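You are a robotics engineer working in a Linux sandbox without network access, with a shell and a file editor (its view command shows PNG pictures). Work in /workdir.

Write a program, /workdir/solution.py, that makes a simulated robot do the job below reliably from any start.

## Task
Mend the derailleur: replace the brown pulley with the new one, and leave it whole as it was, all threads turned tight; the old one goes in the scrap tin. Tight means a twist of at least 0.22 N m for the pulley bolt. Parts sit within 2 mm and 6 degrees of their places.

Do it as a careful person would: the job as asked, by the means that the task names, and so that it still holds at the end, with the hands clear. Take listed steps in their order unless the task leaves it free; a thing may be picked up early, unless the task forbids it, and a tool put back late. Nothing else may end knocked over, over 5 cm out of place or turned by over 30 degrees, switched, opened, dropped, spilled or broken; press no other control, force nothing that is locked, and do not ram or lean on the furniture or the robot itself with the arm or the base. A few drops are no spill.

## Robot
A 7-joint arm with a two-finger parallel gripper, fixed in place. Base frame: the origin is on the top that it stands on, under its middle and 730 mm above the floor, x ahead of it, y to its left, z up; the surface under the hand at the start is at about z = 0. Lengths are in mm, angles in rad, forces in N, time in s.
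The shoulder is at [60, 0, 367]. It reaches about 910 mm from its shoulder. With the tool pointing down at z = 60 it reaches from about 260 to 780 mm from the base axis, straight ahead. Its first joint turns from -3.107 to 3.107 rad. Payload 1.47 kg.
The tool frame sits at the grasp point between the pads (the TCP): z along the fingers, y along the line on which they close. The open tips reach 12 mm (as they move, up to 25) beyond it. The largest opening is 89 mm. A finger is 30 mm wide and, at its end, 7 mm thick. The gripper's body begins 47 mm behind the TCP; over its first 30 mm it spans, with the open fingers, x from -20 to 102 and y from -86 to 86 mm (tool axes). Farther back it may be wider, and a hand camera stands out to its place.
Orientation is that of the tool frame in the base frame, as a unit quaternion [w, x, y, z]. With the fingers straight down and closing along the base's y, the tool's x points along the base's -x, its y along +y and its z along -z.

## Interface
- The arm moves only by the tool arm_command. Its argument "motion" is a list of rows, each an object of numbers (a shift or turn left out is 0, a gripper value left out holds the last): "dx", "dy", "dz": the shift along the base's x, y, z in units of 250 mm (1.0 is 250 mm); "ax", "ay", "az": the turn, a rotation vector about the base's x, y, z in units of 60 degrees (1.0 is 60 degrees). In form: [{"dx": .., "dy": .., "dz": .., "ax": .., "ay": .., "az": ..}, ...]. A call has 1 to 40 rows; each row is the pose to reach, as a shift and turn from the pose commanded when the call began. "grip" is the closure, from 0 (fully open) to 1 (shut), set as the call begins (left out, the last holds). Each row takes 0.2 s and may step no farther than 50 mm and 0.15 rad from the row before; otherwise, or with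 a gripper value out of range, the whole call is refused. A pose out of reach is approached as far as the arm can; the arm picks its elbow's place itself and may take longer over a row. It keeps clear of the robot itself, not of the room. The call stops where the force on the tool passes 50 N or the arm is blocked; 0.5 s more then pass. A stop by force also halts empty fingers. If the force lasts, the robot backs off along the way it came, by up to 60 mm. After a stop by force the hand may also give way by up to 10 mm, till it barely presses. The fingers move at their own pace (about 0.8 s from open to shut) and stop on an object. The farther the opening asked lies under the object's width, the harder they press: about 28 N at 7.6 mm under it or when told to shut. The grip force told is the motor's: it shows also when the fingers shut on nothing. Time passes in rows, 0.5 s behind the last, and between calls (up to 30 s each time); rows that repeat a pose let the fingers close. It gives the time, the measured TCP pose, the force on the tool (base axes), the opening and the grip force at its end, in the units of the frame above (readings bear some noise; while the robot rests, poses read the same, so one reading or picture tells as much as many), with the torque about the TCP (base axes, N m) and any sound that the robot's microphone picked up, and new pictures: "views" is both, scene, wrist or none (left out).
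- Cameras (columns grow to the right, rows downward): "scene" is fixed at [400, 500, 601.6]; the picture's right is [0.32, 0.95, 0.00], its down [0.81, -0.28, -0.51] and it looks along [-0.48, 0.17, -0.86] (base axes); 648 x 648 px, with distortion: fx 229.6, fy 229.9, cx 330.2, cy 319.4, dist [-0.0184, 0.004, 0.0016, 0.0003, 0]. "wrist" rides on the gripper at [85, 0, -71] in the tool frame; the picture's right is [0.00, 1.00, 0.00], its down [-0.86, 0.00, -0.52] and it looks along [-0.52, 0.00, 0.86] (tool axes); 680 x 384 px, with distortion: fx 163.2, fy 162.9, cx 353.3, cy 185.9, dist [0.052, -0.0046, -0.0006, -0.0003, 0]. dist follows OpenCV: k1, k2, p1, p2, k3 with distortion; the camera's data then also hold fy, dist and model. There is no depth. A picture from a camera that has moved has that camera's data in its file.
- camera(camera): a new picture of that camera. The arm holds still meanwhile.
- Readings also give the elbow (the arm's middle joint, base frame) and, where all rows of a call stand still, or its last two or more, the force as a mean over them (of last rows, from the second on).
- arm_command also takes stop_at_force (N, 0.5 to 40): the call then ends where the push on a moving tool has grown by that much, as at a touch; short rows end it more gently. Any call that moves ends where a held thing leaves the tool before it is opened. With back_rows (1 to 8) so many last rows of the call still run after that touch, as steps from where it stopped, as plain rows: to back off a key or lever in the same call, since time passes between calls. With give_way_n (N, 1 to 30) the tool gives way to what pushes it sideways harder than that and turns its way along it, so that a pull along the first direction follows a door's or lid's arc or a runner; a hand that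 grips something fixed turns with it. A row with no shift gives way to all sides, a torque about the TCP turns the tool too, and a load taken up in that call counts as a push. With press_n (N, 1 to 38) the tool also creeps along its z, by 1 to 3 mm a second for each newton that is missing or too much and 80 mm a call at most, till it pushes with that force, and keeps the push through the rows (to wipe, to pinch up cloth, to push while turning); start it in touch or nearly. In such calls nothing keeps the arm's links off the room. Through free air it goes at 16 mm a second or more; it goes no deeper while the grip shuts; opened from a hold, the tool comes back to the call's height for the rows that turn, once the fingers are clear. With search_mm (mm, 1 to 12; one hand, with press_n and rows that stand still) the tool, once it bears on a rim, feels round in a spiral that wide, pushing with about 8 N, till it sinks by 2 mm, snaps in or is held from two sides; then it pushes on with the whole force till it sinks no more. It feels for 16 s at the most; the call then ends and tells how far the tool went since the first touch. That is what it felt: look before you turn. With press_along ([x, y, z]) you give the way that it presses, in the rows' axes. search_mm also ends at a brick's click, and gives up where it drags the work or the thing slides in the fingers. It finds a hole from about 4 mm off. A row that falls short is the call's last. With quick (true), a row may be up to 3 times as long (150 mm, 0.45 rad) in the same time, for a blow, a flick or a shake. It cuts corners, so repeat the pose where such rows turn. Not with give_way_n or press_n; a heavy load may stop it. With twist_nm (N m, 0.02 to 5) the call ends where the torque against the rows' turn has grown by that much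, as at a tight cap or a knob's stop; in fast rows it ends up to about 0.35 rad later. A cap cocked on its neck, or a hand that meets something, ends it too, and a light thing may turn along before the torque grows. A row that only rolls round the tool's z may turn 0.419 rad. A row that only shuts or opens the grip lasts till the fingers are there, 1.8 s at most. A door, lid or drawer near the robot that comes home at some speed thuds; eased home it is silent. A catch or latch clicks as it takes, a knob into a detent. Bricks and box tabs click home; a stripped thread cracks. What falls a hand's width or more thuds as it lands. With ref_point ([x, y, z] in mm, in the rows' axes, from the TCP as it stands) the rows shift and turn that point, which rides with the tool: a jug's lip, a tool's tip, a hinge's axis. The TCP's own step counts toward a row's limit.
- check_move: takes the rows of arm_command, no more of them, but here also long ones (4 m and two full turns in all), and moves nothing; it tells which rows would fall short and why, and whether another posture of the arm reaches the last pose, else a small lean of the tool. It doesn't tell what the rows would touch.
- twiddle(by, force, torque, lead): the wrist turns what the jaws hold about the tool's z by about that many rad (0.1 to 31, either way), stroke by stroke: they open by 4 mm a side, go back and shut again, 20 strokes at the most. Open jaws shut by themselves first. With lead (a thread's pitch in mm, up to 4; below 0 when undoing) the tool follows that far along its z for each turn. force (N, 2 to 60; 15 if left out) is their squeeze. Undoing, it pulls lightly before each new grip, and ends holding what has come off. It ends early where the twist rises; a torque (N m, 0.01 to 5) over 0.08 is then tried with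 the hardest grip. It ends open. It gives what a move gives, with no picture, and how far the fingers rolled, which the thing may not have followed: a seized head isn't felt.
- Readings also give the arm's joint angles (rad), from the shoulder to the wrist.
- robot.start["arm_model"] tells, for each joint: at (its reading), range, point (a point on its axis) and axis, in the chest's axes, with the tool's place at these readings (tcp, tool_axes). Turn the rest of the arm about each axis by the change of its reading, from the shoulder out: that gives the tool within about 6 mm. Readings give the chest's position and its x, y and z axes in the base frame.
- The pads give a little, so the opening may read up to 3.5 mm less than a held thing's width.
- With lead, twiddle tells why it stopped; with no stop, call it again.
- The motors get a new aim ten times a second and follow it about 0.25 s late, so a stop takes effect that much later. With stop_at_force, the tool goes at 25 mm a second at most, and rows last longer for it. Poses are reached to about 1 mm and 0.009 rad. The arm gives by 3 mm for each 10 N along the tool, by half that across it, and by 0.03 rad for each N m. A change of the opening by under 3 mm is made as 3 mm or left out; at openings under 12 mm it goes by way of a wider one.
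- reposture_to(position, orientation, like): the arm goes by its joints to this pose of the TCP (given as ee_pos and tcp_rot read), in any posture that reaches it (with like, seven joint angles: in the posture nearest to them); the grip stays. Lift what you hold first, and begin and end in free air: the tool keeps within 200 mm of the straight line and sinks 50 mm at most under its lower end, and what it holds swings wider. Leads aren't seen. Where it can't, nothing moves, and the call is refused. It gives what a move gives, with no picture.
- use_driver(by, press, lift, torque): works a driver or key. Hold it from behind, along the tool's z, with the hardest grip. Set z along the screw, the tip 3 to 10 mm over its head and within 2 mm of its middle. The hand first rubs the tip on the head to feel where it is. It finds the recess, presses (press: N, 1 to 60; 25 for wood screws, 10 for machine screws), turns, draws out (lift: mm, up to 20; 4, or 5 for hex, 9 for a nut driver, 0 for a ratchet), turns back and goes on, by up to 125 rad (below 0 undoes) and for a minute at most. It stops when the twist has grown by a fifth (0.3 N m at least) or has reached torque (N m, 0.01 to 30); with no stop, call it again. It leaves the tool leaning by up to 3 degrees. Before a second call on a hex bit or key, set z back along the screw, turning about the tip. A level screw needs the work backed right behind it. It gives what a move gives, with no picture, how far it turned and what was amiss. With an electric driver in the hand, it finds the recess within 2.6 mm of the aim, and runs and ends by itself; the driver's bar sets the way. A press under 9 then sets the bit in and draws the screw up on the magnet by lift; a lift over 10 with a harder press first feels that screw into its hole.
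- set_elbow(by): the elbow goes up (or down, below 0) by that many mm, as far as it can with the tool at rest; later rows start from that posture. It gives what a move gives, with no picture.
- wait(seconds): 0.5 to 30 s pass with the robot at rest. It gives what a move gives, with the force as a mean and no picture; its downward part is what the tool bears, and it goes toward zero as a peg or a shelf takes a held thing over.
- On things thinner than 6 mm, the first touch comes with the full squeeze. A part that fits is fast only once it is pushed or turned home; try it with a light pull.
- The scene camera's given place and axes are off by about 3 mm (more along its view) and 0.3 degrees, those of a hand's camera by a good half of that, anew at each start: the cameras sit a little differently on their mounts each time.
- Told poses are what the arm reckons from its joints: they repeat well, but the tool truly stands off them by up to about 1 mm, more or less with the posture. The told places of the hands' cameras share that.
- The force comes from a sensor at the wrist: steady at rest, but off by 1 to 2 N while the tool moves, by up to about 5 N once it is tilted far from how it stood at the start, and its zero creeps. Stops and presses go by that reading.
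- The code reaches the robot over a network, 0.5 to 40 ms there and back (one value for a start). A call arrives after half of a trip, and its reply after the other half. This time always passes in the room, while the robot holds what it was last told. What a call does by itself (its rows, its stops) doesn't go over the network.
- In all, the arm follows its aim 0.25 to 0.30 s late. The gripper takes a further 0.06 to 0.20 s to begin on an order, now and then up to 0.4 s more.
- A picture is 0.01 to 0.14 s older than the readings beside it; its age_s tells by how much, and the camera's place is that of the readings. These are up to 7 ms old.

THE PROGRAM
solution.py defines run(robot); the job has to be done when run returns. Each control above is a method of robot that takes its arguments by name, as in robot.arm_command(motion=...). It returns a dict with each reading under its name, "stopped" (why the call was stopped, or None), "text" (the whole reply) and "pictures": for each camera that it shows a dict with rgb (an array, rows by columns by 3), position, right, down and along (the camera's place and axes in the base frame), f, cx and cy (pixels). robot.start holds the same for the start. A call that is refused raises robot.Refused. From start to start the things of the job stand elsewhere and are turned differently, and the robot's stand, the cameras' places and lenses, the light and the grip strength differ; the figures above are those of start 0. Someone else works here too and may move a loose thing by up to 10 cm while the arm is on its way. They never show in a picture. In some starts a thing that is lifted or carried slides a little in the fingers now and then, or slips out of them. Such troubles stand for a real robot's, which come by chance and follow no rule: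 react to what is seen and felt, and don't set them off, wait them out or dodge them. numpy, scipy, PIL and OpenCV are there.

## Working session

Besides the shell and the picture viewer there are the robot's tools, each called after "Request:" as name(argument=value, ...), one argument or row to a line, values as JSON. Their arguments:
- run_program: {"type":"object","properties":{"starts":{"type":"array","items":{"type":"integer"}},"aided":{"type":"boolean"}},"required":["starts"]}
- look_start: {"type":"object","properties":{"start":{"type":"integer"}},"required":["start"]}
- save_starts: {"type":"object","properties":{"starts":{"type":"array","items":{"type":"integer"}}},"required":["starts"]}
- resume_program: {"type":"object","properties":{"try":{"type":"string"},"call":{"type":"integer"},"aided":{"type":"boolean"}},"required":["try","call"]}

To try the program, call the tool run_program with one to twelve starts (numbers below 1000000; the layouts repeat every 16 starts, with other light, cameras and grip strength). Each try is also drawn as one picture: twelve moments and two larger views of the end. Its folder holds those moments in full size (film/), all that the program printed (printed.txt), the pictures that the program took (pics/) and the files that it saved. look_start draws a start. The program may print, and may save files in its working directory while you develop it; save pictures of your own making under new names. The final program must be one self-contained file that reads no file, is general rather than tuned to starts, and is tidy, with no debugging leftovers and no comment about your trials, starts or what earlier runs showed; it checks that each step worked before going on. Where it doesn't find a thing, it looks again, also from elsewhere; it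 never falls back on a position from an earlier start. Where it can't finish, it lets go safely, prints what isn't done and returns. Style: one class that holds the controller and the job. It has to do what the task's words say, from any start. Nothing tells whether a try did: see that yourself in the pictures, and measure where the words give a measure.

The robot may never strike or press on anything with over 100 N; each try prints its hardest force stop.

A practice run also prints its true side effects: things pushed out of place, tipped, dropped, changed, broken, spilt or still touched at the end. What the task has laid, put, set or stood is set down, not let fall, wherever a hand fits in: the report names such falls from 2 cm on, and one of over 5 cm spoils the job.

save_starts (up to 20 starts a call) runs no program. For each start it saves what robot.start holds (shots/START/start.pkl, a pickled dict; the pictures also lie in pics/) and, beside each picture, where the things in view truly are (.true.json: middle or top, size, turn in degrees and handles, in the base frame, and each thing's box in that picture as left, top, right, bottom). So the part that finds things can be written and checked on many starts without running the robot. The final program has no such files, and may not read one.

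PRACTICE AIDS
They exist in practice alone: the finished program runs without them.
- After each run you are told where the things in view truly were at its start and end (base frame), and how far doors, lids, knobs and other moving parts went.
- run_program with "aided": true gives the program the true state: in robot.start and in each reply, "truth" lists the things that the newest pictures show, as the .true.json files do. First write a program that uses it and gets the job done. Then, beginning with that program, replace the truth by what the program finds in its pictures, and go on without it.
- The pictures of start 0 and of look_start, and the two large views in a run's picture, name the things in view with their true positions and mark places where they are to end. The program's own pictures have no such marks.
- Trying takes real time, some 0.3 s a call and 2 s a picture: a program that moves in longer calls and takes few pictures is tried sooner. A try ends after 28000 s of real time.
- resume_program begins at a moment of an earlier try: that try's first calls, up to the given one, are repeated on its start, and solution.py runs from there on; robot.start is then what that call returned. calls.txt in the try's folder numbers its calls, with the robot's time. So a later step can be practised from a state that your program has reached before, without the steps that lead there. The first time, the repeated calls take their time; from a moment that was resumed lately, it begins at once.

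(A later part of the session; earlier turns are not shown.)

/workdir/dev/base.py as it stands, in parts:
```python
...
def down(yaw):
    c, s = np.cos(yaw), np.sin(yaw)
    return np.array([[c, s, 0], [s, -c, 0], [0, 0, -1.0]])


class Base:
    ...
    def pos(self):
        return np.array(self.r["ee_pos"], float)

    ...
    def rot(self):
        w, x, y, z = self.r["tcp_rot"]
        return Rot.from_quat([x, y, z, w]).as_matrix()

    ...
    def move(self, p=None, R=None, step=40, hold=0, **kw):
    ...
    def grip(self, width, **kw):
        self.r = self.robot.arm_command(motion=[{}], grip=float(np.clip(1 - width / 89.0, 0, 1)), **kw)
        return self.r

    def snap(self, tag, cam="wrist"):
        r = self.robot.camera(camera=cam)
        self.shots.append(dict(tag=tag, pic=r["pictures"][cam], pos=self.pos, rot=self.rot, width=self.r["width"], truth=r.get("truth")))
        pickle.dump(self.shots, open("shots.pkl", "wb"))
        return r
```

Request:
run_program(
  starts=[6],
  aided=true,
)

```text
start 6: the program ran to its end; ended at 37 s after 28 calls; force stops 0; side effects: none; picture: runs/003_start6/film.png
truly, at the start (base frame, mm): black pulley middle [268.0, 524.0, 68.0], turned 135.0 degrees; new pulley middle [194.0, 739.0, 23.0], turned 135.0 degrees; cage plate middle [244.0, 548.0, 77.0], turned 135.0 degrees; pulley bolt middle [268.0, 524.0, 70.0], turned 135.0 degrees; pulley bolt middle [220.0, 572.0, 70.0], turned 135.0 degrees; brown pulley middle [220.0, 572.0, 68.0], turned 135.0 degrees; scrap tin top [456.0, 449.0, 13.0], turned 135.0 degrees; clamped derailleur middle [249.0, 518.0, 38.0], turned 135.0 degrees; derailleur leaflet middle [158.0, 258.0, 133.0], turned 140.0 degrees; tee handle hex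 key middle [82.0, 669.0, 58.0], turned 135.0 degrees; repair board middle [272.0, 576.0, 22.0], turned 135.0 degrees; scrap tin middle [456.0, 449.0, 21.0], turned 135.0 degrees
truly, at the end (base frame, mm): black pulley middle [268.0, 524.0, 68.0], turned 135.0 degrees; new pulley middle [194.0, 739.0, 23.0], turned 135.0 degrees; cage plate middle [244.0, 548.0, 77.0], turned 135.0 degrees; pulley bolt middle [268.0, 524.0, 70.0], turned 135.0 degrees; pulley bolt middle [220.0, 572.0, 70.0], turned 135.0 degrees; brown pulley middle [220.0, 572.0, 68.0], turned 135.0 degrees; scrap tin top [456.0, 449.0, 13.0], turned 135.0 degrees; tee handle hex key middle [82.0, 669.0, 58.0], turned 135.0 degrees; repair board middle [272.0, 576.0, 22.0], turned 135.0 degrees; clamped derailleur middle [249.0, 518.0, 38.0], turned 135.0 degrees; derailleur leaflet middle [158.0, 258.0, 133.0], turned 140.0 degrees; scrap tin middle [456.0, 449.0, 21.0], turned 135.0 degrees
.314, 1.234, -0.3, 1.005, -0.667]; elbow: [105.9, 262.9, 497.9]; joints allow a turn about the tool's z of: [4.014, -2.618]; chest position: [0.2, 0.2, 367.0]; chest axes: [[1.0, 0.0, 0.0], [0.0, 1.0, 0.0], [0.0, 0.0, 1.0]]
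grip 60 | t: 30.5; ee_pos: [81.1, 668.2, 130.3]; tcp_rot: [0.0, 0.383, 0.924, 0.0]; force: [0.2, -0.2, 0.1]; mean force: [0.1, -0.09, 0.13]; moment: [0.04, 0.02, -0.01]; width: 59.8; finger_force: 0.1; joint angles: [1.337, 0.946, 0.312, 1.234, -0.3, 1.005, -0.667]; elbow: [105.9, 262.9, 497.9]; joints allow a turn about the tool's z of: [4.014, -2.618]; chest position: [0.2, 0.2, 367.0]; chest axes: [[1.0, 0.0, 0.0], [0.0, 1.0, 0.0], [0.0, 0.0, 1.0]]
grip 40 | t: 31.8; ee_pos: [81.1, 668.2, 130.3]; tcp_rot: [0.0, 0.383, 0.924, 0.0]; force: [0.3, -0.1, 0.1]; mean force: [0.1, -0.09, 0.14]; moment: [0.01, 0.05, 0.0]; width: 39.9; finger_force: 0.1; joint angles: [1.337, 0.946, 0.312, 1.234, -0.3, 1.005, -0.667]; elbow: [105.9, 262.9, 497.9]; joints allow a turn about the tool's z of: [4.014, -2.618]; chest position: [0.2, 0.2, 367.0]; chest axes: [[1.0, 0.0, 0.0], [0.0, 1.0, 0.0], [0.0, 0.0, 1.0]]
grip 20 | t: 33.0; ee_pos: [81.1, 668.2, 130.2]; tcp_rot: [0.0, 0.383, 0.924, 0.0]; force: [0.0, 0.1, 0.1]; mean force: [0.1, -0.07, 0.14]; moment: [-0.02, 0.0, 0.0]; width: 19.9; finger_force: 0.0; joint angles: [1.337, 0.946, 0.312, 1.234, -0.3, 1.005, -0.667]; elbow: [105.9, 262.9, 497.9]; joints allow a turn about the tool's z of: [4.014, -2.618]; chest position: [0.2, 0.2, 367.0]; chest axes: [[1.0, 0.0, 0.0], [0.0, 1.0, 0.0], [0.0, 0.0, 1.0]]
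grip 10 | t: 34.1; ee_pos: [81.1, 668.2, 130.2]; tcp_rot: [0.0, 0.383, 0.924, 0.0]; force: [0.2, -0.2, 0.2]; mean force: [0.09, -0.09, 0.14]; moment: [0.03, 0.02, 0.0]; width: 10.1; finger_force: 0.0; joint angles: [1.337, 0.946, 0.312, 1.234, -0.3, 1.005, -0.667]; elbow: [105.9, 262.9, 497.9]; joints allow a turn about the tool's z of: [4.014, -2.618]; chest position: [0.2, 0.2, 367.0]; chest axes: [[1.0, 0.0, 0.0], [0.0, 1.0, 0.0], [0.0, 0.0, 1.0]]
grip 0 | t: 35.0; ee_pos: [81.0, 668.3, 131.3]; tcp_rot: [0.0, 0.383, 0.924, 0.0]; force: [0.2, 0.1, -0.2]; mean force: [0.13, -0.07, -0.03]; moment: [-0.01, 0.02, -0.01]; width: 0.0; finger_force: 18.6; joint angles: [1.337, 0.944, 0.314, 1.234, -0.3, 1.007, -0.667]; elbow: [105.9, 262.9, 497.9]; joints allow a turn about the tool's z of: [4.014, -2.618]; chest position: [0.2, 0.2, 367.0]; chest axes: [[1.0, 0.0, 0.0], [0.0, 1.0, 0.0], [0.0, 0.0, 1.0]]
```

```bash
cd /workdir; ls runs/003_start6 runs/003_start6/pics; cut -c1-420 runs/003_start6/printed.txt | head -20; cat runs/003_start6/calls.txt | cut -c1-150 | head -5
cat > dev/mont.py <<'EOF'
import sys, cv2, numpy as np
def mont(files, out, crop=None, scale=2.0, cols=2, gain=None):
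    ims=[]
    for f in files:
        im=cv2.imread(f) if isinstance(f,str) else f
        if crop: im=im[crop[1]:crop[3],crop[0]:crop[2]]
        im=cv2.resize(im,None,fx=scale,fy=scale,interpolation=cv2.INTER_CUBIC if scale>=1 else cv2.INTER_AREA)
        g=gain or 230/np.percentile(im,99)
        im=(255*np.clip(im*g/255,0,1)**0.8).astype(np.uint8)
        if isinstance(f,str): cv2.putText(im,f.split('/')[-1][:12],(3,14),0,0.5,(0,255,255),1)
        ims.append(im)
    while len(ims)%cols: ims.append(ims[0]*0)
    cv2.imwrite(out,np.vstack([np.hstack(ims[i:i+cols]) for i in range(0,len(ims),cols)]))
EOF
python3 -c "
import sys,glob; sys.path.insert(0,'dev')
from mont import *
f=sorted(glob.glob('runs/003_start6/pics/*wrist.png')); print(f)
mont(f[1:5],'v/a.png',crop=(170,20,540,300),scale=2.6)
mont(f[5:],'v/b.png',crop=(170,20,540,300),scale=2.0,cols=3)
"
```

```text
runs/003_start6:
calls.txt
film
film.png
pics
printed.txt
shots.pkl
solution.py

runs/003_start6/pics:
000_scene.json
000_scene.png
000_wrist.json
000_wrist.png
005_wrist.json
005_wrist.png
007_wrist.json
007_wrist.png
009_wrist.json
009_wrist.png
013_wrist.json
013_wrist.png
017_wrist.json
017_wrist.png
019_wrist.json
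019_wrist.png
023_wrist.json
023_wrist.png
025_wrist.json
025_wrist.png
032_wrist.json
032_wrist.png
dict_keys(['stopped', 'text', 't', 'ee_pos', 'tcp_rot', 'force', 'moment', 'width', 'finger_force', 'joint angles', 'elbow', 'chest position', 'chest axes', 'truth', 'pictures', 'arm_model'])
[{'name': 'black pulley', 'centre': [268.0, 524.0, 68.0], 'size': [46.0, 46.0, 8.0], 'yaw': 135.0, 'tilt': 0, 'foot_top_z': [64.0, 72.0]}, {'name': 'new pulley', 'centre': [194.0, 739.0, 23.0], 'size': [46.0, 46.0, 8.0], 'yaw': 135.0, 'tilt': 0, 'foot_top_z': [19.0, 27.0]}, {'name': 'cage plate', 'centre': [244.0, 548.0, 77.0], 'size': [96.0, 28.0, 14.0], 'yaw': 135.0, 'tilt': 0, 'foot_top_z': [70.0, 84.0]}, {'name':
up | t: 1.1; ee_pos: [204.8, 461.0, 330.0]; tcp_rot: [0.0, 0.0, 1.0, 0.0]; force: [0.2, -0.1, -0.4]; moment: [0.03, 0.03, 0.0]; width: 88.9; finger_force: 0.1; joint angles: [1.155, 0.044, 0.113, 1.981, -0.005, 1.115, -1.871]; elbow: [81.2, 61.9, 656.9]; joints allow a turn about the tool's z of: [4.887, -1.047]; chest position: [0.2, 0.2, 367.0]; chest axes: [[1.0, 0.0, 0.0], [0.0, 1.0, 0.0], [0.0, 0.0, 1.0]]
over | t: 2.8; ee_pos: [243.6, 548.6, 330.1]; tcp_rot: [0.0, 0.382, 0.924, -0.001]; force: [-0.3, 0.1, -0.4]; moment: [0.0, -0.06, 0.0]; width: 88.9; finger_force: 0.1; joint angles: [1.192, 0.37, 0.066, 1.55, -0.026, 1.225, -1.093]; elbow: [114.1, 144.9, 621.0]; joints allow a turn about the tool's z of: [4.363, -2.094]; chest position: [0.2, 0.2, 367.0]; chest axes: [[1.0, 0.0, 0.0], [0.0, 1.0, 0.0], [0.0, 0.0, 1.0
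over | t: 5.8; ee_pos: [244.7, 548.1, 229.5]; tcp_rot: [0.002, 0.924, 0.382, 0.0]; force: [0.1, 0.1, 0.0]; moment: [-0.01, 0.01, -0.01]; width: 88.9; finger_force: 0.1; joint angles: [1.382, 0.463, -0.159, 1.714, 0.082, 0.974, 0.41]; elbow: [101.0, 172.0, 606.0]; joints allow a turn about the tool's z of: [2.967, -3.665]; chest position: [0.2, 0.2, 367.0]; chest axes: [[1.0, 0.0, 0.0], [0.0, 1.0, 0.0], [0.0, 0.0, 1.0
dict_keys(['stopped', 'text', 'taken', 'truth', 'pictures']) taken
close | t: 6.9; ee_pos: [223.3, 526.4, 120.3]; tcp_rot: [-0.001, 0.924, 0.383, 0.001]; force: [0.5, 0.0, 0.0]; moment: [0.01, 0.06, 0.0]; width: 88.9; finger_force: 0.0; joint angles: [1.407, 0.567, -0.145, 1.906, 0.126, 0.674, 0.4]; elbow: [100.9, 196.9, 585.9]; joints allow a turn about the tool's z of: [2.967, -4.189]; chest position: [0.2, 0.2, 367.0]; chest axes: [[1.0, 0.0, 0.0], [0.0, 1.0, 0.0], [0.0, 0.0, 1.0
close | t: 9.9; ee_pos: [243.4, 547.7, 100.5]; tcp_rot: [0.001, 0.382, 0.924, 0.001]; force: [0.3, 0.1, -0.1]; moment: [-0.02, 0.04, 0.0]; width: 88.9; finger_force: 0.2; joint angles: [1.1, 0.682, 0.164, 1.778, -0.168, 0.691, -1.0]; elbow: [154.0, 204.0, 561.9]; joints allow a turn about the tool's z of: [4.538, -2.443]; chest position: [0.2, 0.2, 367.0]; chest axes: [[1.0, 0.0, 0.0], [0.0, 1.0, 0.0], [0.0, 0.0, 1.0
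close | t: 12.8; ee_pos: [243.7, 547.8, 99.3]; tcp_rot: [-0.002, 0.925, 0.38, -0.001]; force: [0.3, -0.2, 0.2]; moment: [0.02, 0.04, 0.0]; width: 88.9; finger_force: 0.1; joint angles: [1.374, 0.684, -0.141, 1.777, 0.147, 0.689, 0.37]; elbow: [110.9, 219.7, 561.2]; joints allow a turn about the tool's z of: [2.967, -4.014]; chest position: [0.2, 0.2, 367.0]; chest axes: [[1.0, 0.0, 0.0], [0.0, 1.0, 0.0], [0.0, 0.0, 1
close | t: 15.7; ee_pos: [244.0, 548.1, 100.3]; tcp_rot: [0.0, 0.925, -0.38, 0.0]; force: [0.0, 0.0, -0.3]; moment: [0.0, 0.01, 0.0]; width: 88.9; finger_force: 0.0; joint angles: [1.642, 0.74, -0.449, 1.758, 0.447, 0.745, 1.742]; elbow: [66.0, 234.0, 550.9]; joints allow a turn about the tool's z of: [1.396, -5.585]; chest position: [0.2, 0.2, 367.0]; chest axes: [[1.0, 0.0, 0.0], [0.0, 1.0, 0.0], [0.0, 0.0, 1.0]]
rack | t: 20.6; ee_pos: [322.0, 627.0, 41.1]; tcp_rot: [0.0, 0.925, 0.38, 0.002]; force: [0.2, -0.2, 0.0]; moment: [0.04, 0.02, 0.0]; width: 88.9; finger_force: 0.0; joint angles: [1.251, 1.141, -0.124, 1.112, 0.143, 0.894, 0.328]; elbow: [157.2, 270.9, 442.0]; joints allow a turn about the tool's z of: [2.967, -3.665]; chest position: [0.2, 0.2, 367.0]; chest axes: [[1.0, 0.0, 0.0], [0.0, 1.0, 0.0], [0.0, 0.0, 1.0]]
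new | t: 22.2; ee_pos: [225.8, 699.4, 43.8]; tcp_rot: [0.002, 0.924, 0.383, -0.002]; force: [0.0, 0.0, -0.1]; moment: [0.01, 0.02, -0.01]; width: 88.9; finger_force: 0.1; joint angles: [1.356, 1.55, -0.113, 0.33, 0.12, 1.269, 0.529]; elbow: [128.2, 285.8, 320.8]; out of reach, approached as far as the arm can: row 4 (row 4: the arm is stretched; short by 16.0 mm and 0.0 rad); joints allow a turn about the tool's z of
key | t: 25.6; ee_pos: [81.9, 668.0, 128.7]; tcp_rot: [0.0, 0.923, 0.384, 0.001]; force: [0.2, 0.3, -0.1]; moment: [-0.03, 0.03, 0.0]; width: 88.9; finger_force: 0.0; joint angles: [1.534, 0.92, 0.007, 1.244, -0.009, 0.977, 0.754]; elbow: [70.0, 265.0, 503.0]; joints allow a turn about the tool's z of: [2.443, -4.189]; chest position: [0.2, 0.2, 367.0]; chest axes: [[1.0, 0.0, 0.0], [0.0, 1.0, 0.0], [0.0, 0.0, 1.0]]
key | t: 28.6; ee_pos: [80.7, 668.3, 130.5]; tcp_rot: [0.0, 0.383, 0.924, 0.0]; force: [0.1, 0.0, 0.3]; moment: [0.01, 0.03, -0.02]; width: 88.9; finger_force: 0.0; joint angles: [1.339, 0.946, 0.314, 1.234, -0.3, 1.005, -0.667]; elbow: [105.9, 262.9, 497.9]; joints allow a turn about the tool's z of: [4.014, -2.618]; chest position: [0.2, 0.2, 367.0]; chest axes: [[1.0, 0.0, 0.0], [0.0, 1.0, 0.0], [0.0, 0.0, 1.0]]
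grip 60 | t: 30.5; ee_pos: [81.1, 668.2, 130.3]; tcp_rot: [0.0, 0.383, 0.924, 0.0]; force: [0.2, -0.2, 0.1]; mean force: [0.1, -0.09, 0.13]; moment: [0.04, 0.02, -0.01]; width: 59.8; finger_force: 0.1; joint angles: [1.337, 0.946, 0.312, 1.234, -0.3, 1.005, -0.667]; elbow: [105.9, 262.9, 497.9]; joints allow a turn about the tool's z of: [4.014, -2.618]; chest position: [0.2, 0.2, 367.0]; chest axes: [[1.0, 0.0, 0.0]
grip 40 | t: 31.8; ee_pos: [81.1, 668.2, 130.3]; tcp_rot: [0.0, 0.383, 0.924, 0.0]; force: [0.3, -0.1, 0.1]; mean force: [0.1, -0.09, 0.14]; moment: [0.01, 0.05, 0.0]; width: 39.9; finger_force: 0.1; joint angles: [1.337, 0.946, 0.312, 1.234, -0.3, 1.005, -0.667]; elbow: [105.9, 262.9, 497.9]; joints allow a turn about the tool's z of: [4.014, -2.618]; chest position: [0.2, 0.2, 367.0]; chest axes: [[1.0, 0.0, 0.0], 
grip 20 | t: 33.0; ee_pos: [81.1, 668.2, 130.2]; tcp_rot: [0.0, 0.383, 0.924, 0.0]; force: [0.0, 0.1, 0.1]; mean force: [0.1, -0.07, 0.14]; moment: [-0.02, 0.0, 0.0]; width: 19.9; finger_force: 0.0; joint angles: [1.337, 0.946, 0.312, 1.234, -0.3, 1.005, -0.667]; elbow: [105.9, 262.9, 497.9]; joints allow a turn about the tool's z of: [4.014, -2.618]; chest position: [0.2, 0.2, 367.0]; chest axes: [[1.0, 0.0, 0.0], [
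grip 10 | t: 34.1; ee_pos: [81.1, 668.2, 130.2]; tcp_rot: [0.0, 0.383, 0.924, 0.0]; force: [0.2, -0.2, 0.2]; mean force: [0.09, -0.09, 0.14]; moment: [0.03, 0.02, 0.0]; width: 10.1; finger_force: 0.0; joint angles: [1.337, 0.946, 0.312, 1.234, -0.3, 1.005, -0.667]; elbow: [105.9, 262.9, 497.9]; joints allow a turn about the tool's z of: [4.014, -2.618]; chest position: [0.2, 0.2, 367.0]; chest axes: [[1.0, 0.0, 0.0],
grip 0 | t: 35.0; ee_pos: [81.0, 668.3, 131.3]; tcp_rot: [0.0, 0.383, 0.924, 0.0]; force: [0.2, 0.1, -0.2]; mean force: [0.13, -0.07, -0.03]; moment: [-0.01, 0.02, -0.01]; width: 0.0; finger_force: 18.6; joint angles: [1.337, 0.944, 0.314, 1.234, -0.3, 1.007, -0.667]; elbow: [105.9, 262.9, 497.9]; joints allow a turn about the tool's z of: [4.014, -2.618]; chest position: [0.2, 0.2, 367.0]; chest axes: [[1.0, 0.0, 0.
1 1.1 s arm_command
2 2.8 s arm_command
3 5.8 s arm_command
4 5.8 s camera
5 6.9 s arm_command
['runs/003_start6/pics/000_wrist.png', 'runs/003_start6/pics/005_wrist.png', 'runs/003_start6/pics/007_wrist.png', 'runs/003_start6/pics/009_wrist.png', 'runs/003_start6/pics/013_wrist.png', 'runs/003_start6/pics/017_wrist.png', 'runs/003_start6/pics/019_wrist.png', 'runs/003_start6/pics/023_wrist.png', 'runs/003_start6/pics/025_wrist.png', 'runs/003_start6/pics/032_wrist.png']
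```

View /workdir/v/a.png

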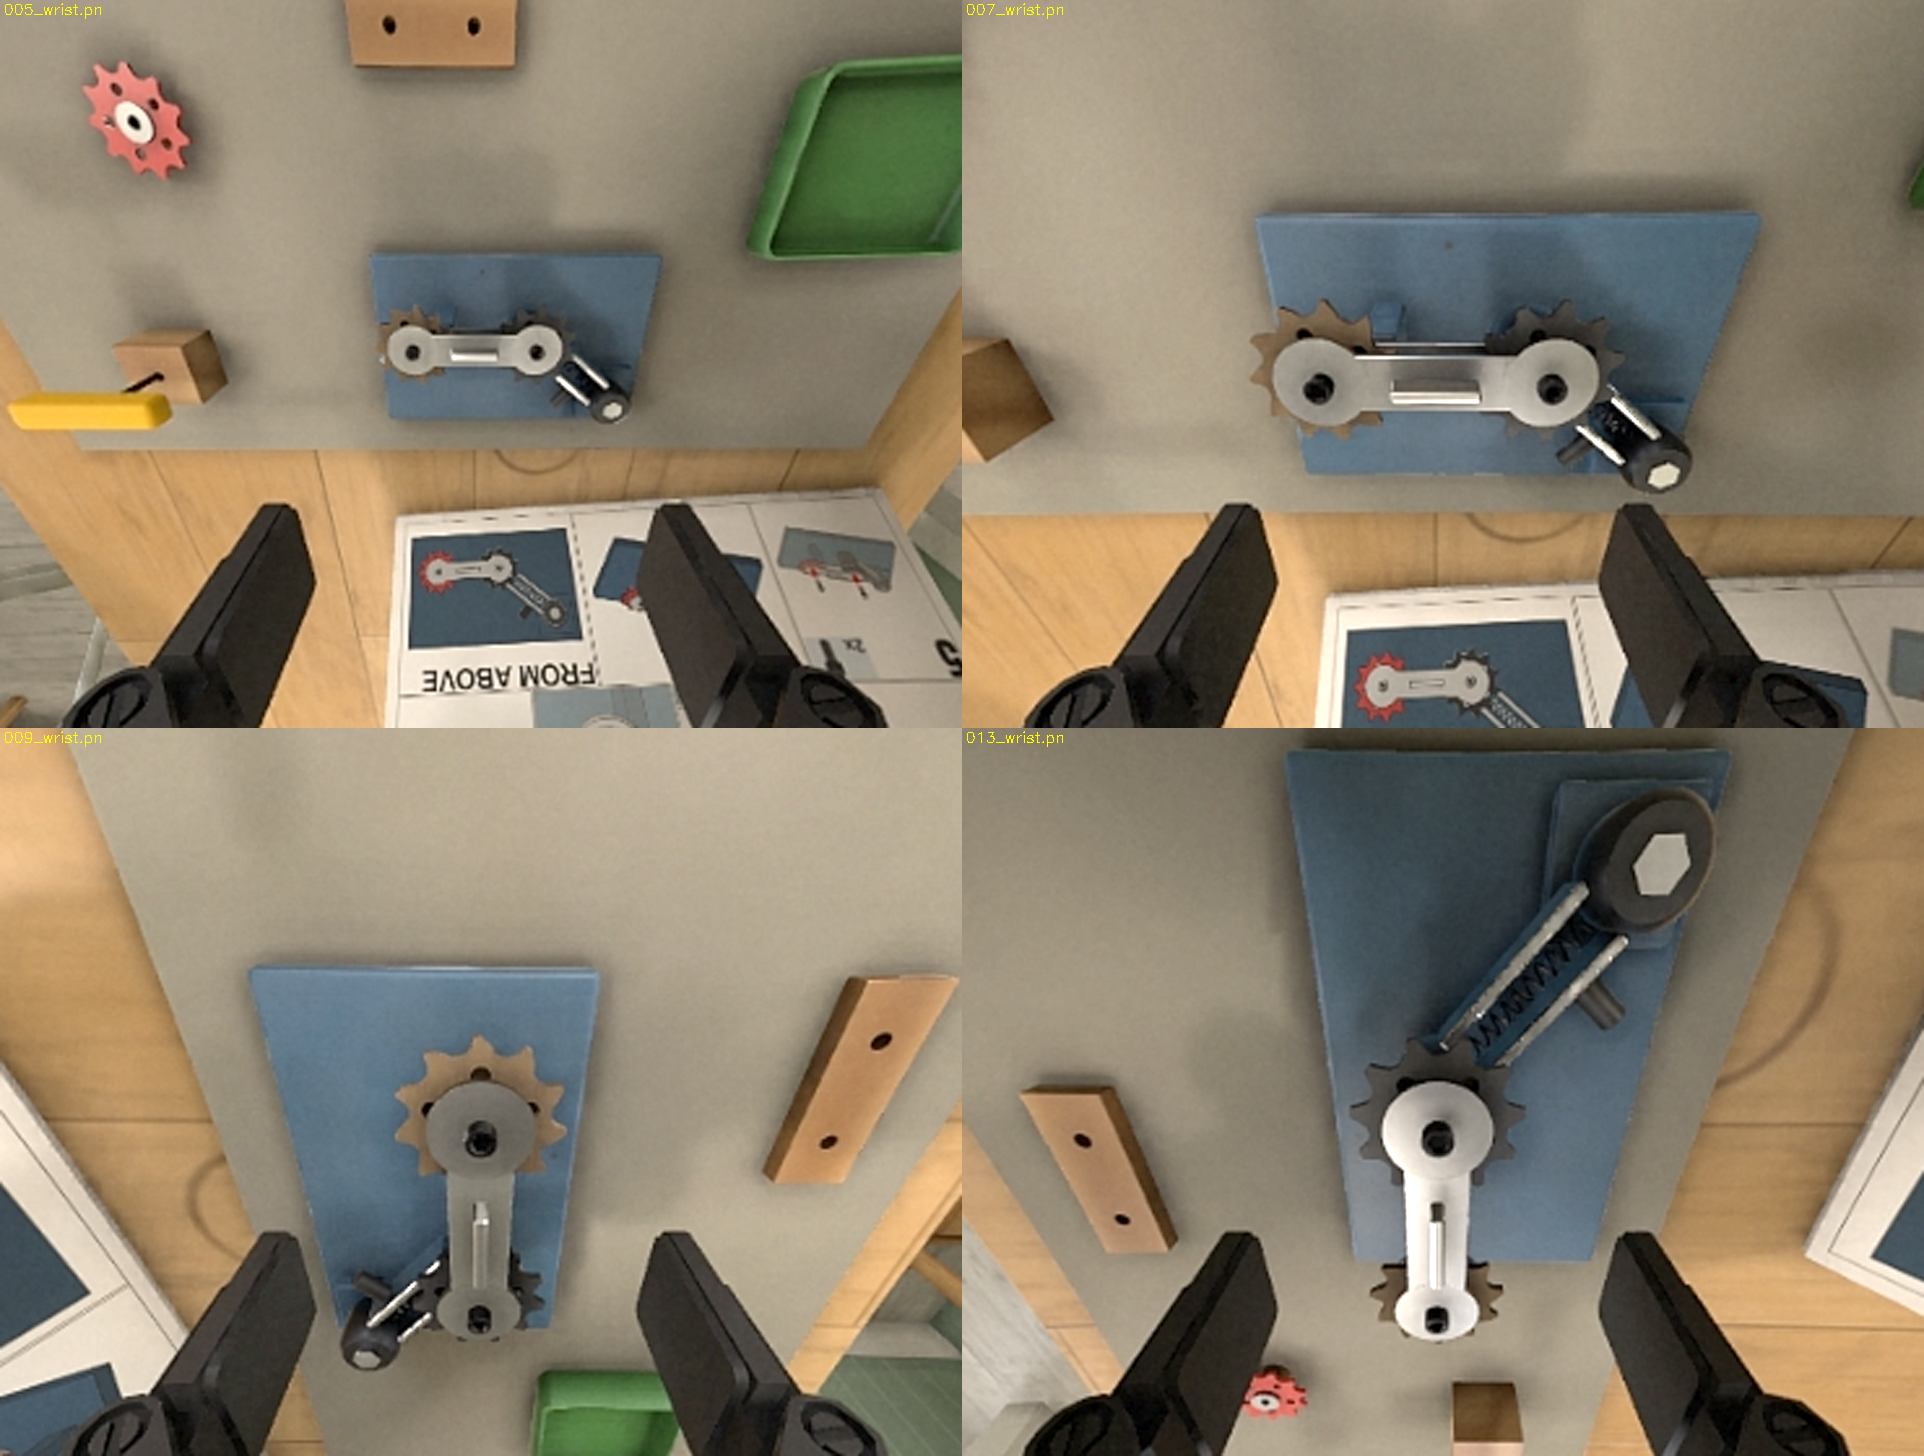

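View /workdir/v/b.png

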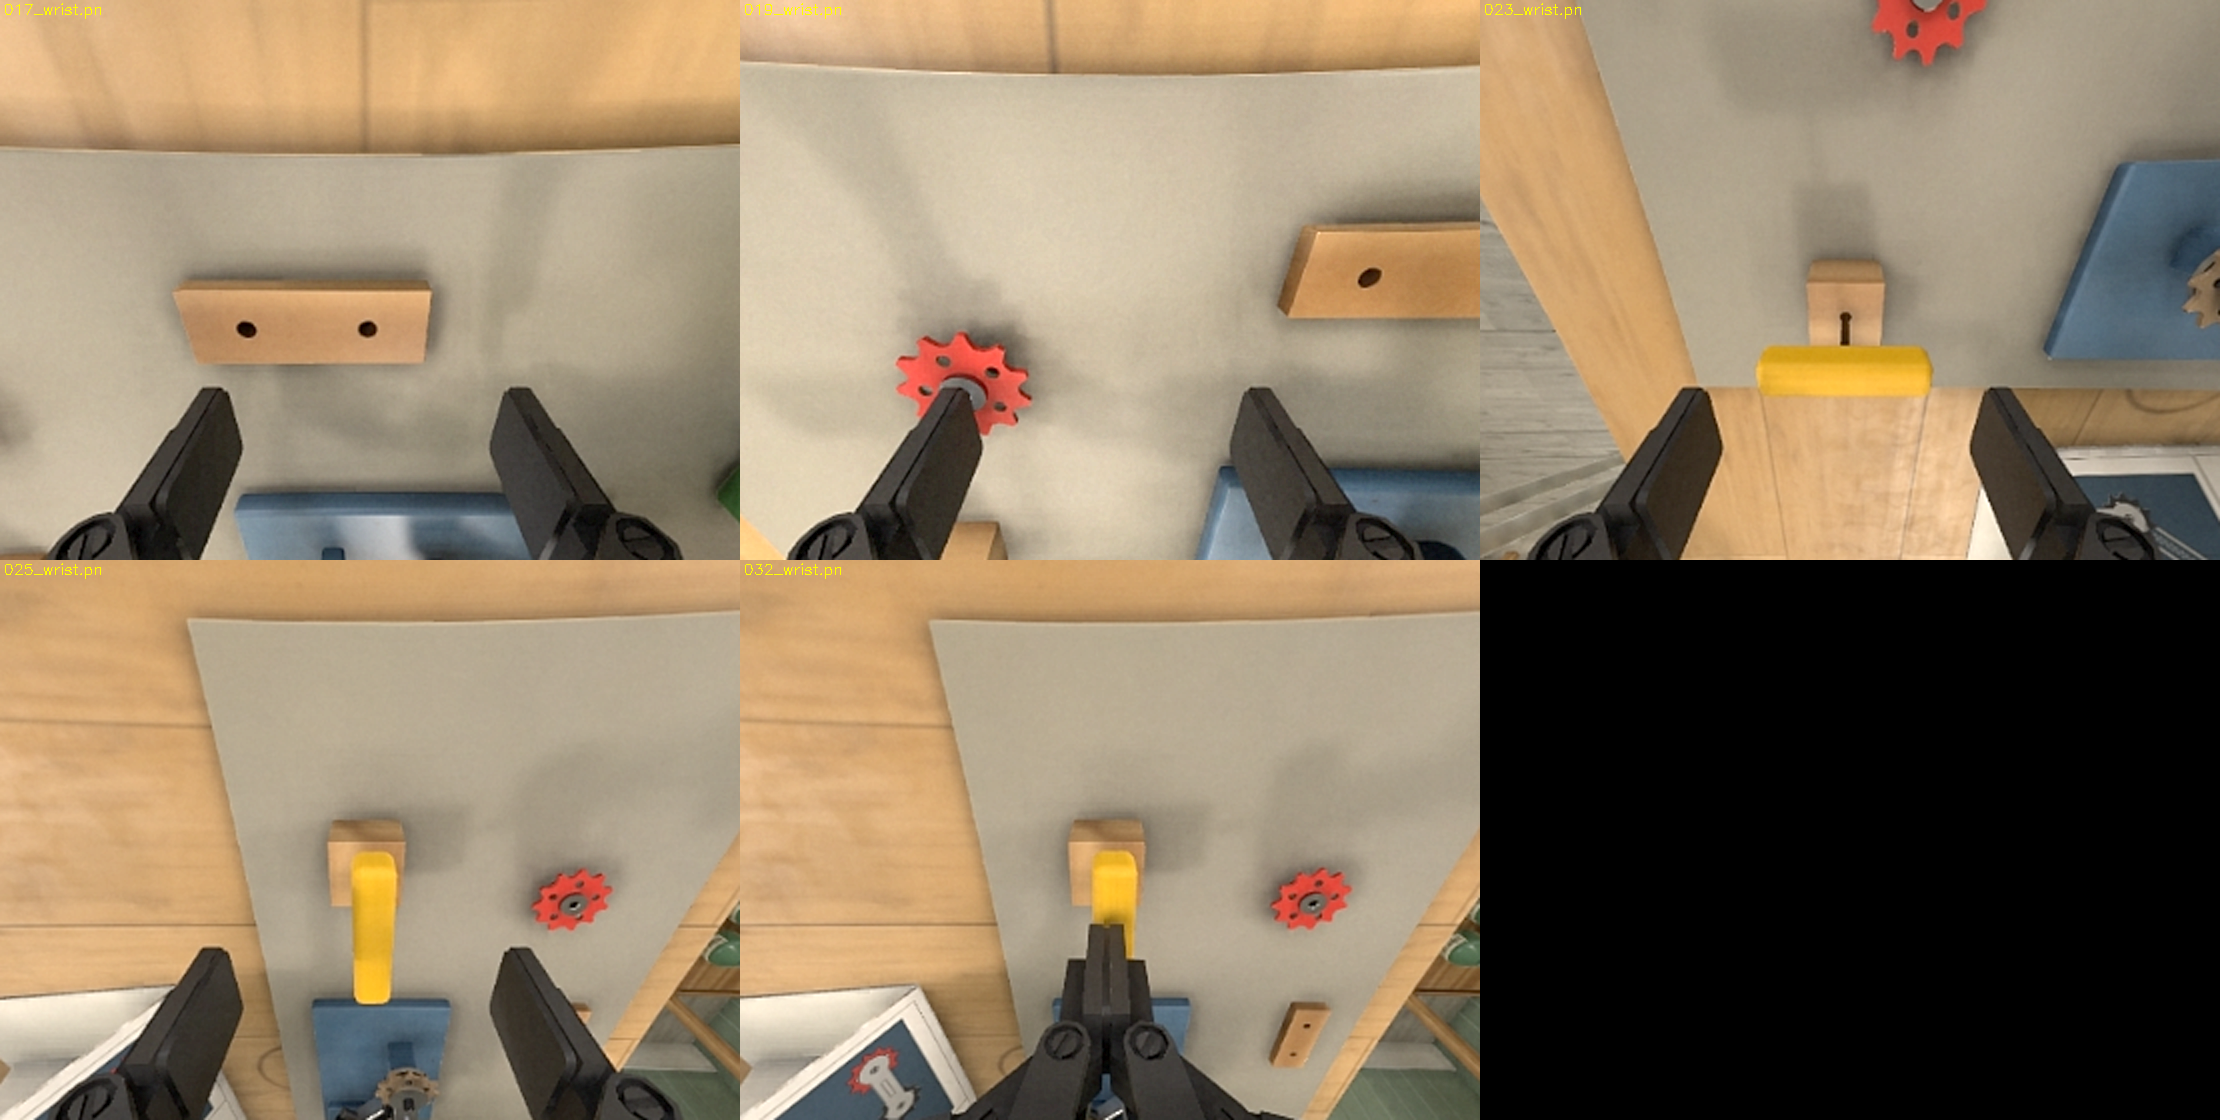

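```bash
cd /workdir; cat > dev/geo.py <<'EOF'
import numpy as np, cv2, json, pickle
def load(path):
    p=json.load(open(path.replace('.png','.json'))); p['rgb']=cv2.imread(path)[:,:,::-1].copy(); return p
def project(p,X):
    X=np.asarray(X,float)-np.array(p['position'])
    z=X@np.array(p['along']); x=X@np.array(p['right'])/z; y=X@np.array(p['down'])/z
    k1,k2,p1,p2,k3=p['dist']; r2=x*x+y*y; g=1+r2*(k1+r2*(k2+r2*k3))
    return np.stack([p['f']*(x*g+2*p1*x*y+p2*(r2+2*x*x))+p['cx'], p['fy']*(y*g+p1*(r2+2*y*y)+2*p2*x*y)+p['cy']],-1)
def ray(p,px):
    K=np.array([[p['f'],0,p['cx']],[0,p['fy'],p['cy']],[0,0,1]])
    n=cv2.undistortPointsIter(np.array(px,float).reshape(-1,1,2),K,np.array(p['dist'],float),None,None,(3,50,1e-9)).reshape(-1,2)
    d=n[:,:1]*np.array(p['right'])+n[:,1:]*np.array(p['down'])+np.array(p['along'])
    return d/np.linalg.norm(d,axis=1,keepdims=True)
def onz(p,px,z):
    d=ray(p,px); o=np.array(p['position']); return o+d*((z-o[2])/d[:,2:])
def ortho(p,c,a,b,ha,hb,res):
    ga,gb=np.meshgrid(np.arange(-ha,ha+1e-6,res),np.arange(-hb,hb+1e-6,res))
    X=np.array(c)+ga[...,None]*a+gb[...,None]*b
    m=project(p,X).astype(np.float32)
    return cv2.remap(p['rgb'],m[...,0],m[...,1],cv2.INTER_CUBIC)
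def grid(im,ha,hb,res,step=10,gain=None):
    g=gain or 240/np.percentile(im,99.5)
    im=(255*np.clip(im*g/255,0,1)**0.7).astype(np.uint8)[:,:,::-1].copy()
    for t in np.arange(-(ha//step)*step,ha+1,step):
        for s in np.arange(-(hb//step)*step,hb+1,step):
            cv2.drawMarker(im,(int(round((t+ha)/res)),int(round((s+hb)/res))),(0,0,255) if t==0 and s==0 else (0,255,0),cv2.MARKER_CROSS,7,1)
    return im
U=np.array([-1,1,0])/2**.5; V=np.array([1,1,0])/2**.5; Z=np.array([0,0,1.])
EOF
python3 -c "
import sys; sys.path.insert(0,'dev')
from geo import *
L=lambda n: load('runs/003_start6/pics/%03d_wrist.png'%n)
C=np.array([244,548,0.])
r=[grid(ortho(L(n),C+75*Z,U,-V,65,30,0.14),65,30,0.14) for n in (7,9,13)]
r2=[grid(ortho(L(7),C+68*Z,U,-V,65,30,0.14),65,30,0.14), grid(ortho(L(17),C+21*Z+145*V+15*U,U,-V,65,30,0.14),65,30,0.14),grid(ortho(L(23),C+44*Z-30*V+200*U,U,-V,65,30,0.14),65,30,0.14)]
cv2.imwrite('v/a.png',np.hstack([np.vstack(r),np.vstack(r2)]))
def tri(obs):
    A=np.zeros((3,3));b=np.zeros(3)
    for n,px in obs:
        p=L(n);d=ray(p,[px])[0];M=np.eye(3)-np.outer(d,d);A+=M;b+=M@np.array(p['position'])
    x=np.linalg.solve(A,b)-C
    return np.round([x@U,x@V,x[2]],1)
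f=lambda x,y,x0=0,y0=0,s=2.6:((x-x0+.5)/s-.5+170,(y-y0+.5)/s-.5+20)
print('rack hole',tri([(5,f(390,25)),(9,f(881,1041,0,728)),(13,f(1122,1219,962,728)),(17,f(246,329,s=2)),(19,f(1370,277,740,0,2))]))
print('rack hole2',tri([(5,f(474,26)),(9,f(829,1142,0,728)),(13,f(1082,1140,962,728)),(17,f(368,329,s=2))]))
print('bolt',tri([(5,f(413,352)),(7,f(1319,388,962)),(9,f(481,1140,0,728)),(13,f(1437,1320,962,728))]))
print('bolt',tri([(5,f(537,352)),(7,f(1552,388,962)),(9,f(479,1320,0,728)),(13,f(1437,1139,962,728))]))
print('pivot',tri([(5,f(612,409)),(7,f(1663,475,962)),(9,f(368,1354,0,728)),(13,f(1661,863,962,728))]))
print('base corner',tri([(5,f(370,255)),(7,f(1256,216,962)),(9,f(598,971,0,728))]))
print('base corner',tri([(5,f(661,255)),(7,f(1759,214,962)),(13,f(1286,753,962,728))]))
print('base corner',tri([(5,f(389,417)),(7,f(1307,473,962)),(9,f(250,970,0,728))]))
print('key hole',tri([(5,f(158,377)),(23,f(1846,317,1480,0,2))]))
print('new',tri([(5,f(134,122)),(25,f(574,904,0,560,2)),(13,f(1265,1401,962,728))]))
"
```

```text
rack hole [ 39.9 141.1  18.5]
rack hole2 [ -0.4 141.3  18.3]
bolt [34.   0.6 77.2]
bolt [-34.6   0.5  77. ]
pivot [-91.8 -50.1  50.5]
base corner [65.1 40.5 15.6]
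base corner [-116.1   40.5   15.2]
base corner [ 64.9 -72.6  20.5]
key hole [199.  -27.   48.2]
new [170.8 101.8  25.7]
```

View /workdir/v/a.png

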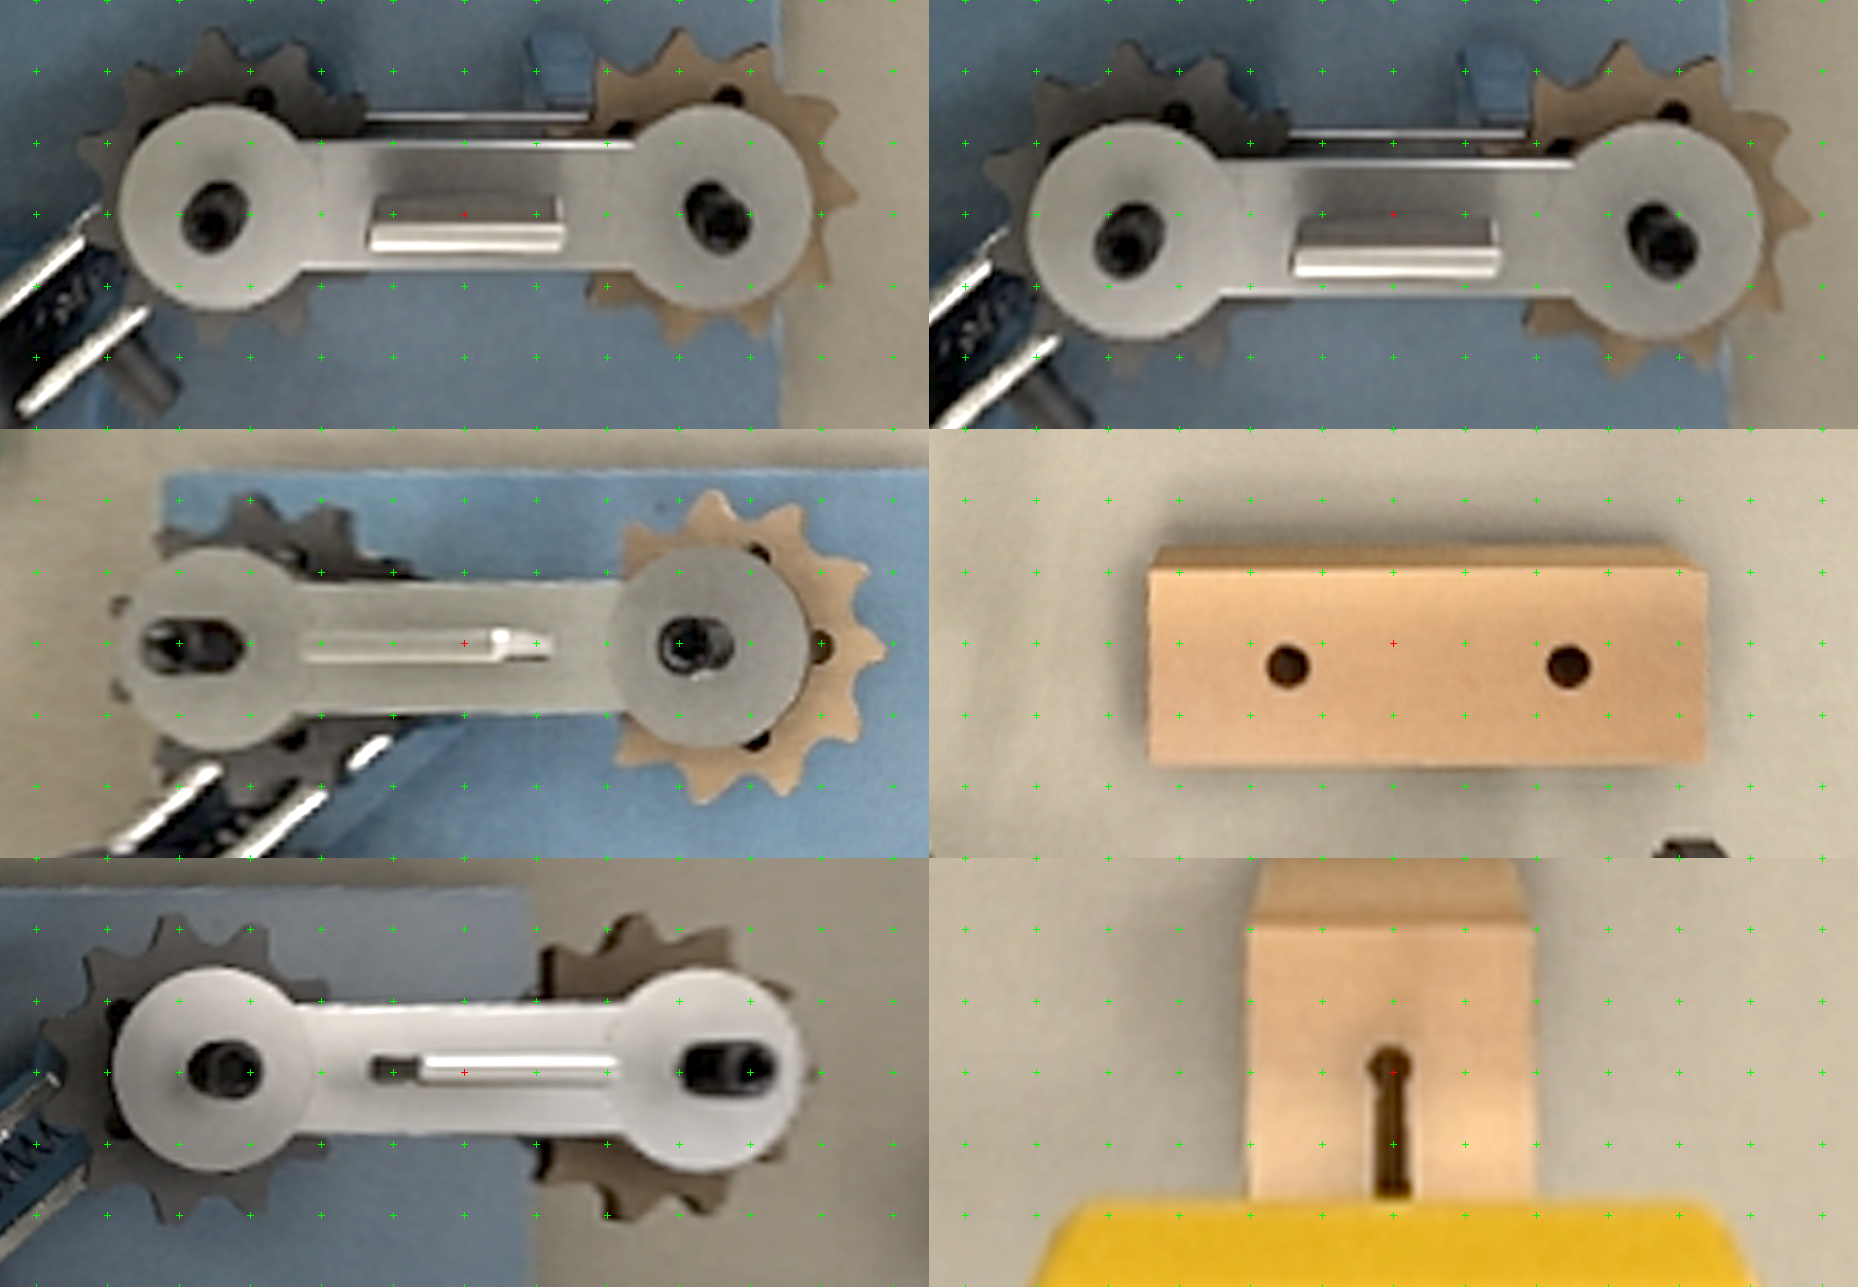

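```bash
cd /workdir; cat >> dev/base.py <<'EOF'

    def note(self, tag=""):
        skip = ("tcp_rot", "joint angles", "elbow", "chest", "joints allow")
        print(tag, "| yaw %.1f tilt %.2f" % (np.degrees(self.yaw), np.degrees(np.arccos(min(1, -self.rot[2, 2])))), "; ".join(l for l in self.r["text"].split("\n") if not l.startswith(skip)))

    def truth(self, *names):
        r = self.robot.camera(camera="scene")
        print("   truth", [(t["name"], t.get("centre"), t.get("yaw"), t.get("tilt"), t.get("foot_top_z")) for t in r.get("truth", []) if any(n in t["name"] for n in names)])


u = np.array([-1, 1, 0]) / 2 ** .5
v = np.array([1, 1, 0]) / 2 ** .5
Z = np.array([0, 0, 1.0])
rad = np.radians
EOF
cat dev/base.py > solution.py; cat >> solution.py <<'EOF'


def run(robot):
    b = Base(robot)
    C = np.array([244.0, 548.2, 0])
    K = C + 200 * u - 28.5 * v
    R = down(rad(135))
    b.move([b.pos[0], b.pos[1], 330])
    b.move(K + 330 * Z, R)
    b.move(K + 150 * Z, R, grip=0.55); b.note("over key")
    for i in range(3):
        b.move(K + 150 * Z, R); b.note("fix %s" % np.round(K, 1))
    for d in (0.2, 0.2, 0.5, 0.5, -0.2, -0.5):
        b.r = robot.arm_command(motion=[dict(dx=d / 250)]); b.note("dx %s" % d)
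    b.move(K + 104 * Z, R); b.note("at key")
    b.move(K + 104 * Z, R); b.note("at key")
    b.snap("before")
    b.grip(0); b.note("grip")
    b.snap("gripped")
    b.move(b.pos + 50 * Z, R, step=10); b.note("lift")
    b.move(b.pos + 40 * Z, R); b.note("lift")
    r = b.snap("lifted"); print([t for t in r["truth"] if "key" in t["name"]])
    B = C + 34 * u
    b.move(B + 195 * Z, R); b.note("over")
    b.move(B + 177 * Z, R); b.note("over")
    b.move(B + 177 * Z, R); b.note("over")
    b.snap("over bolt"); b.truth("key", "bolt")
    b.r = robot.use_driver(by=-12, press=10, lift=5, torque=2.0); b.note("driver")
    print(b.r.keys())
    b.snap("after"); b.truth("key", "bolt")
EOF
```

```text
(no output)
```

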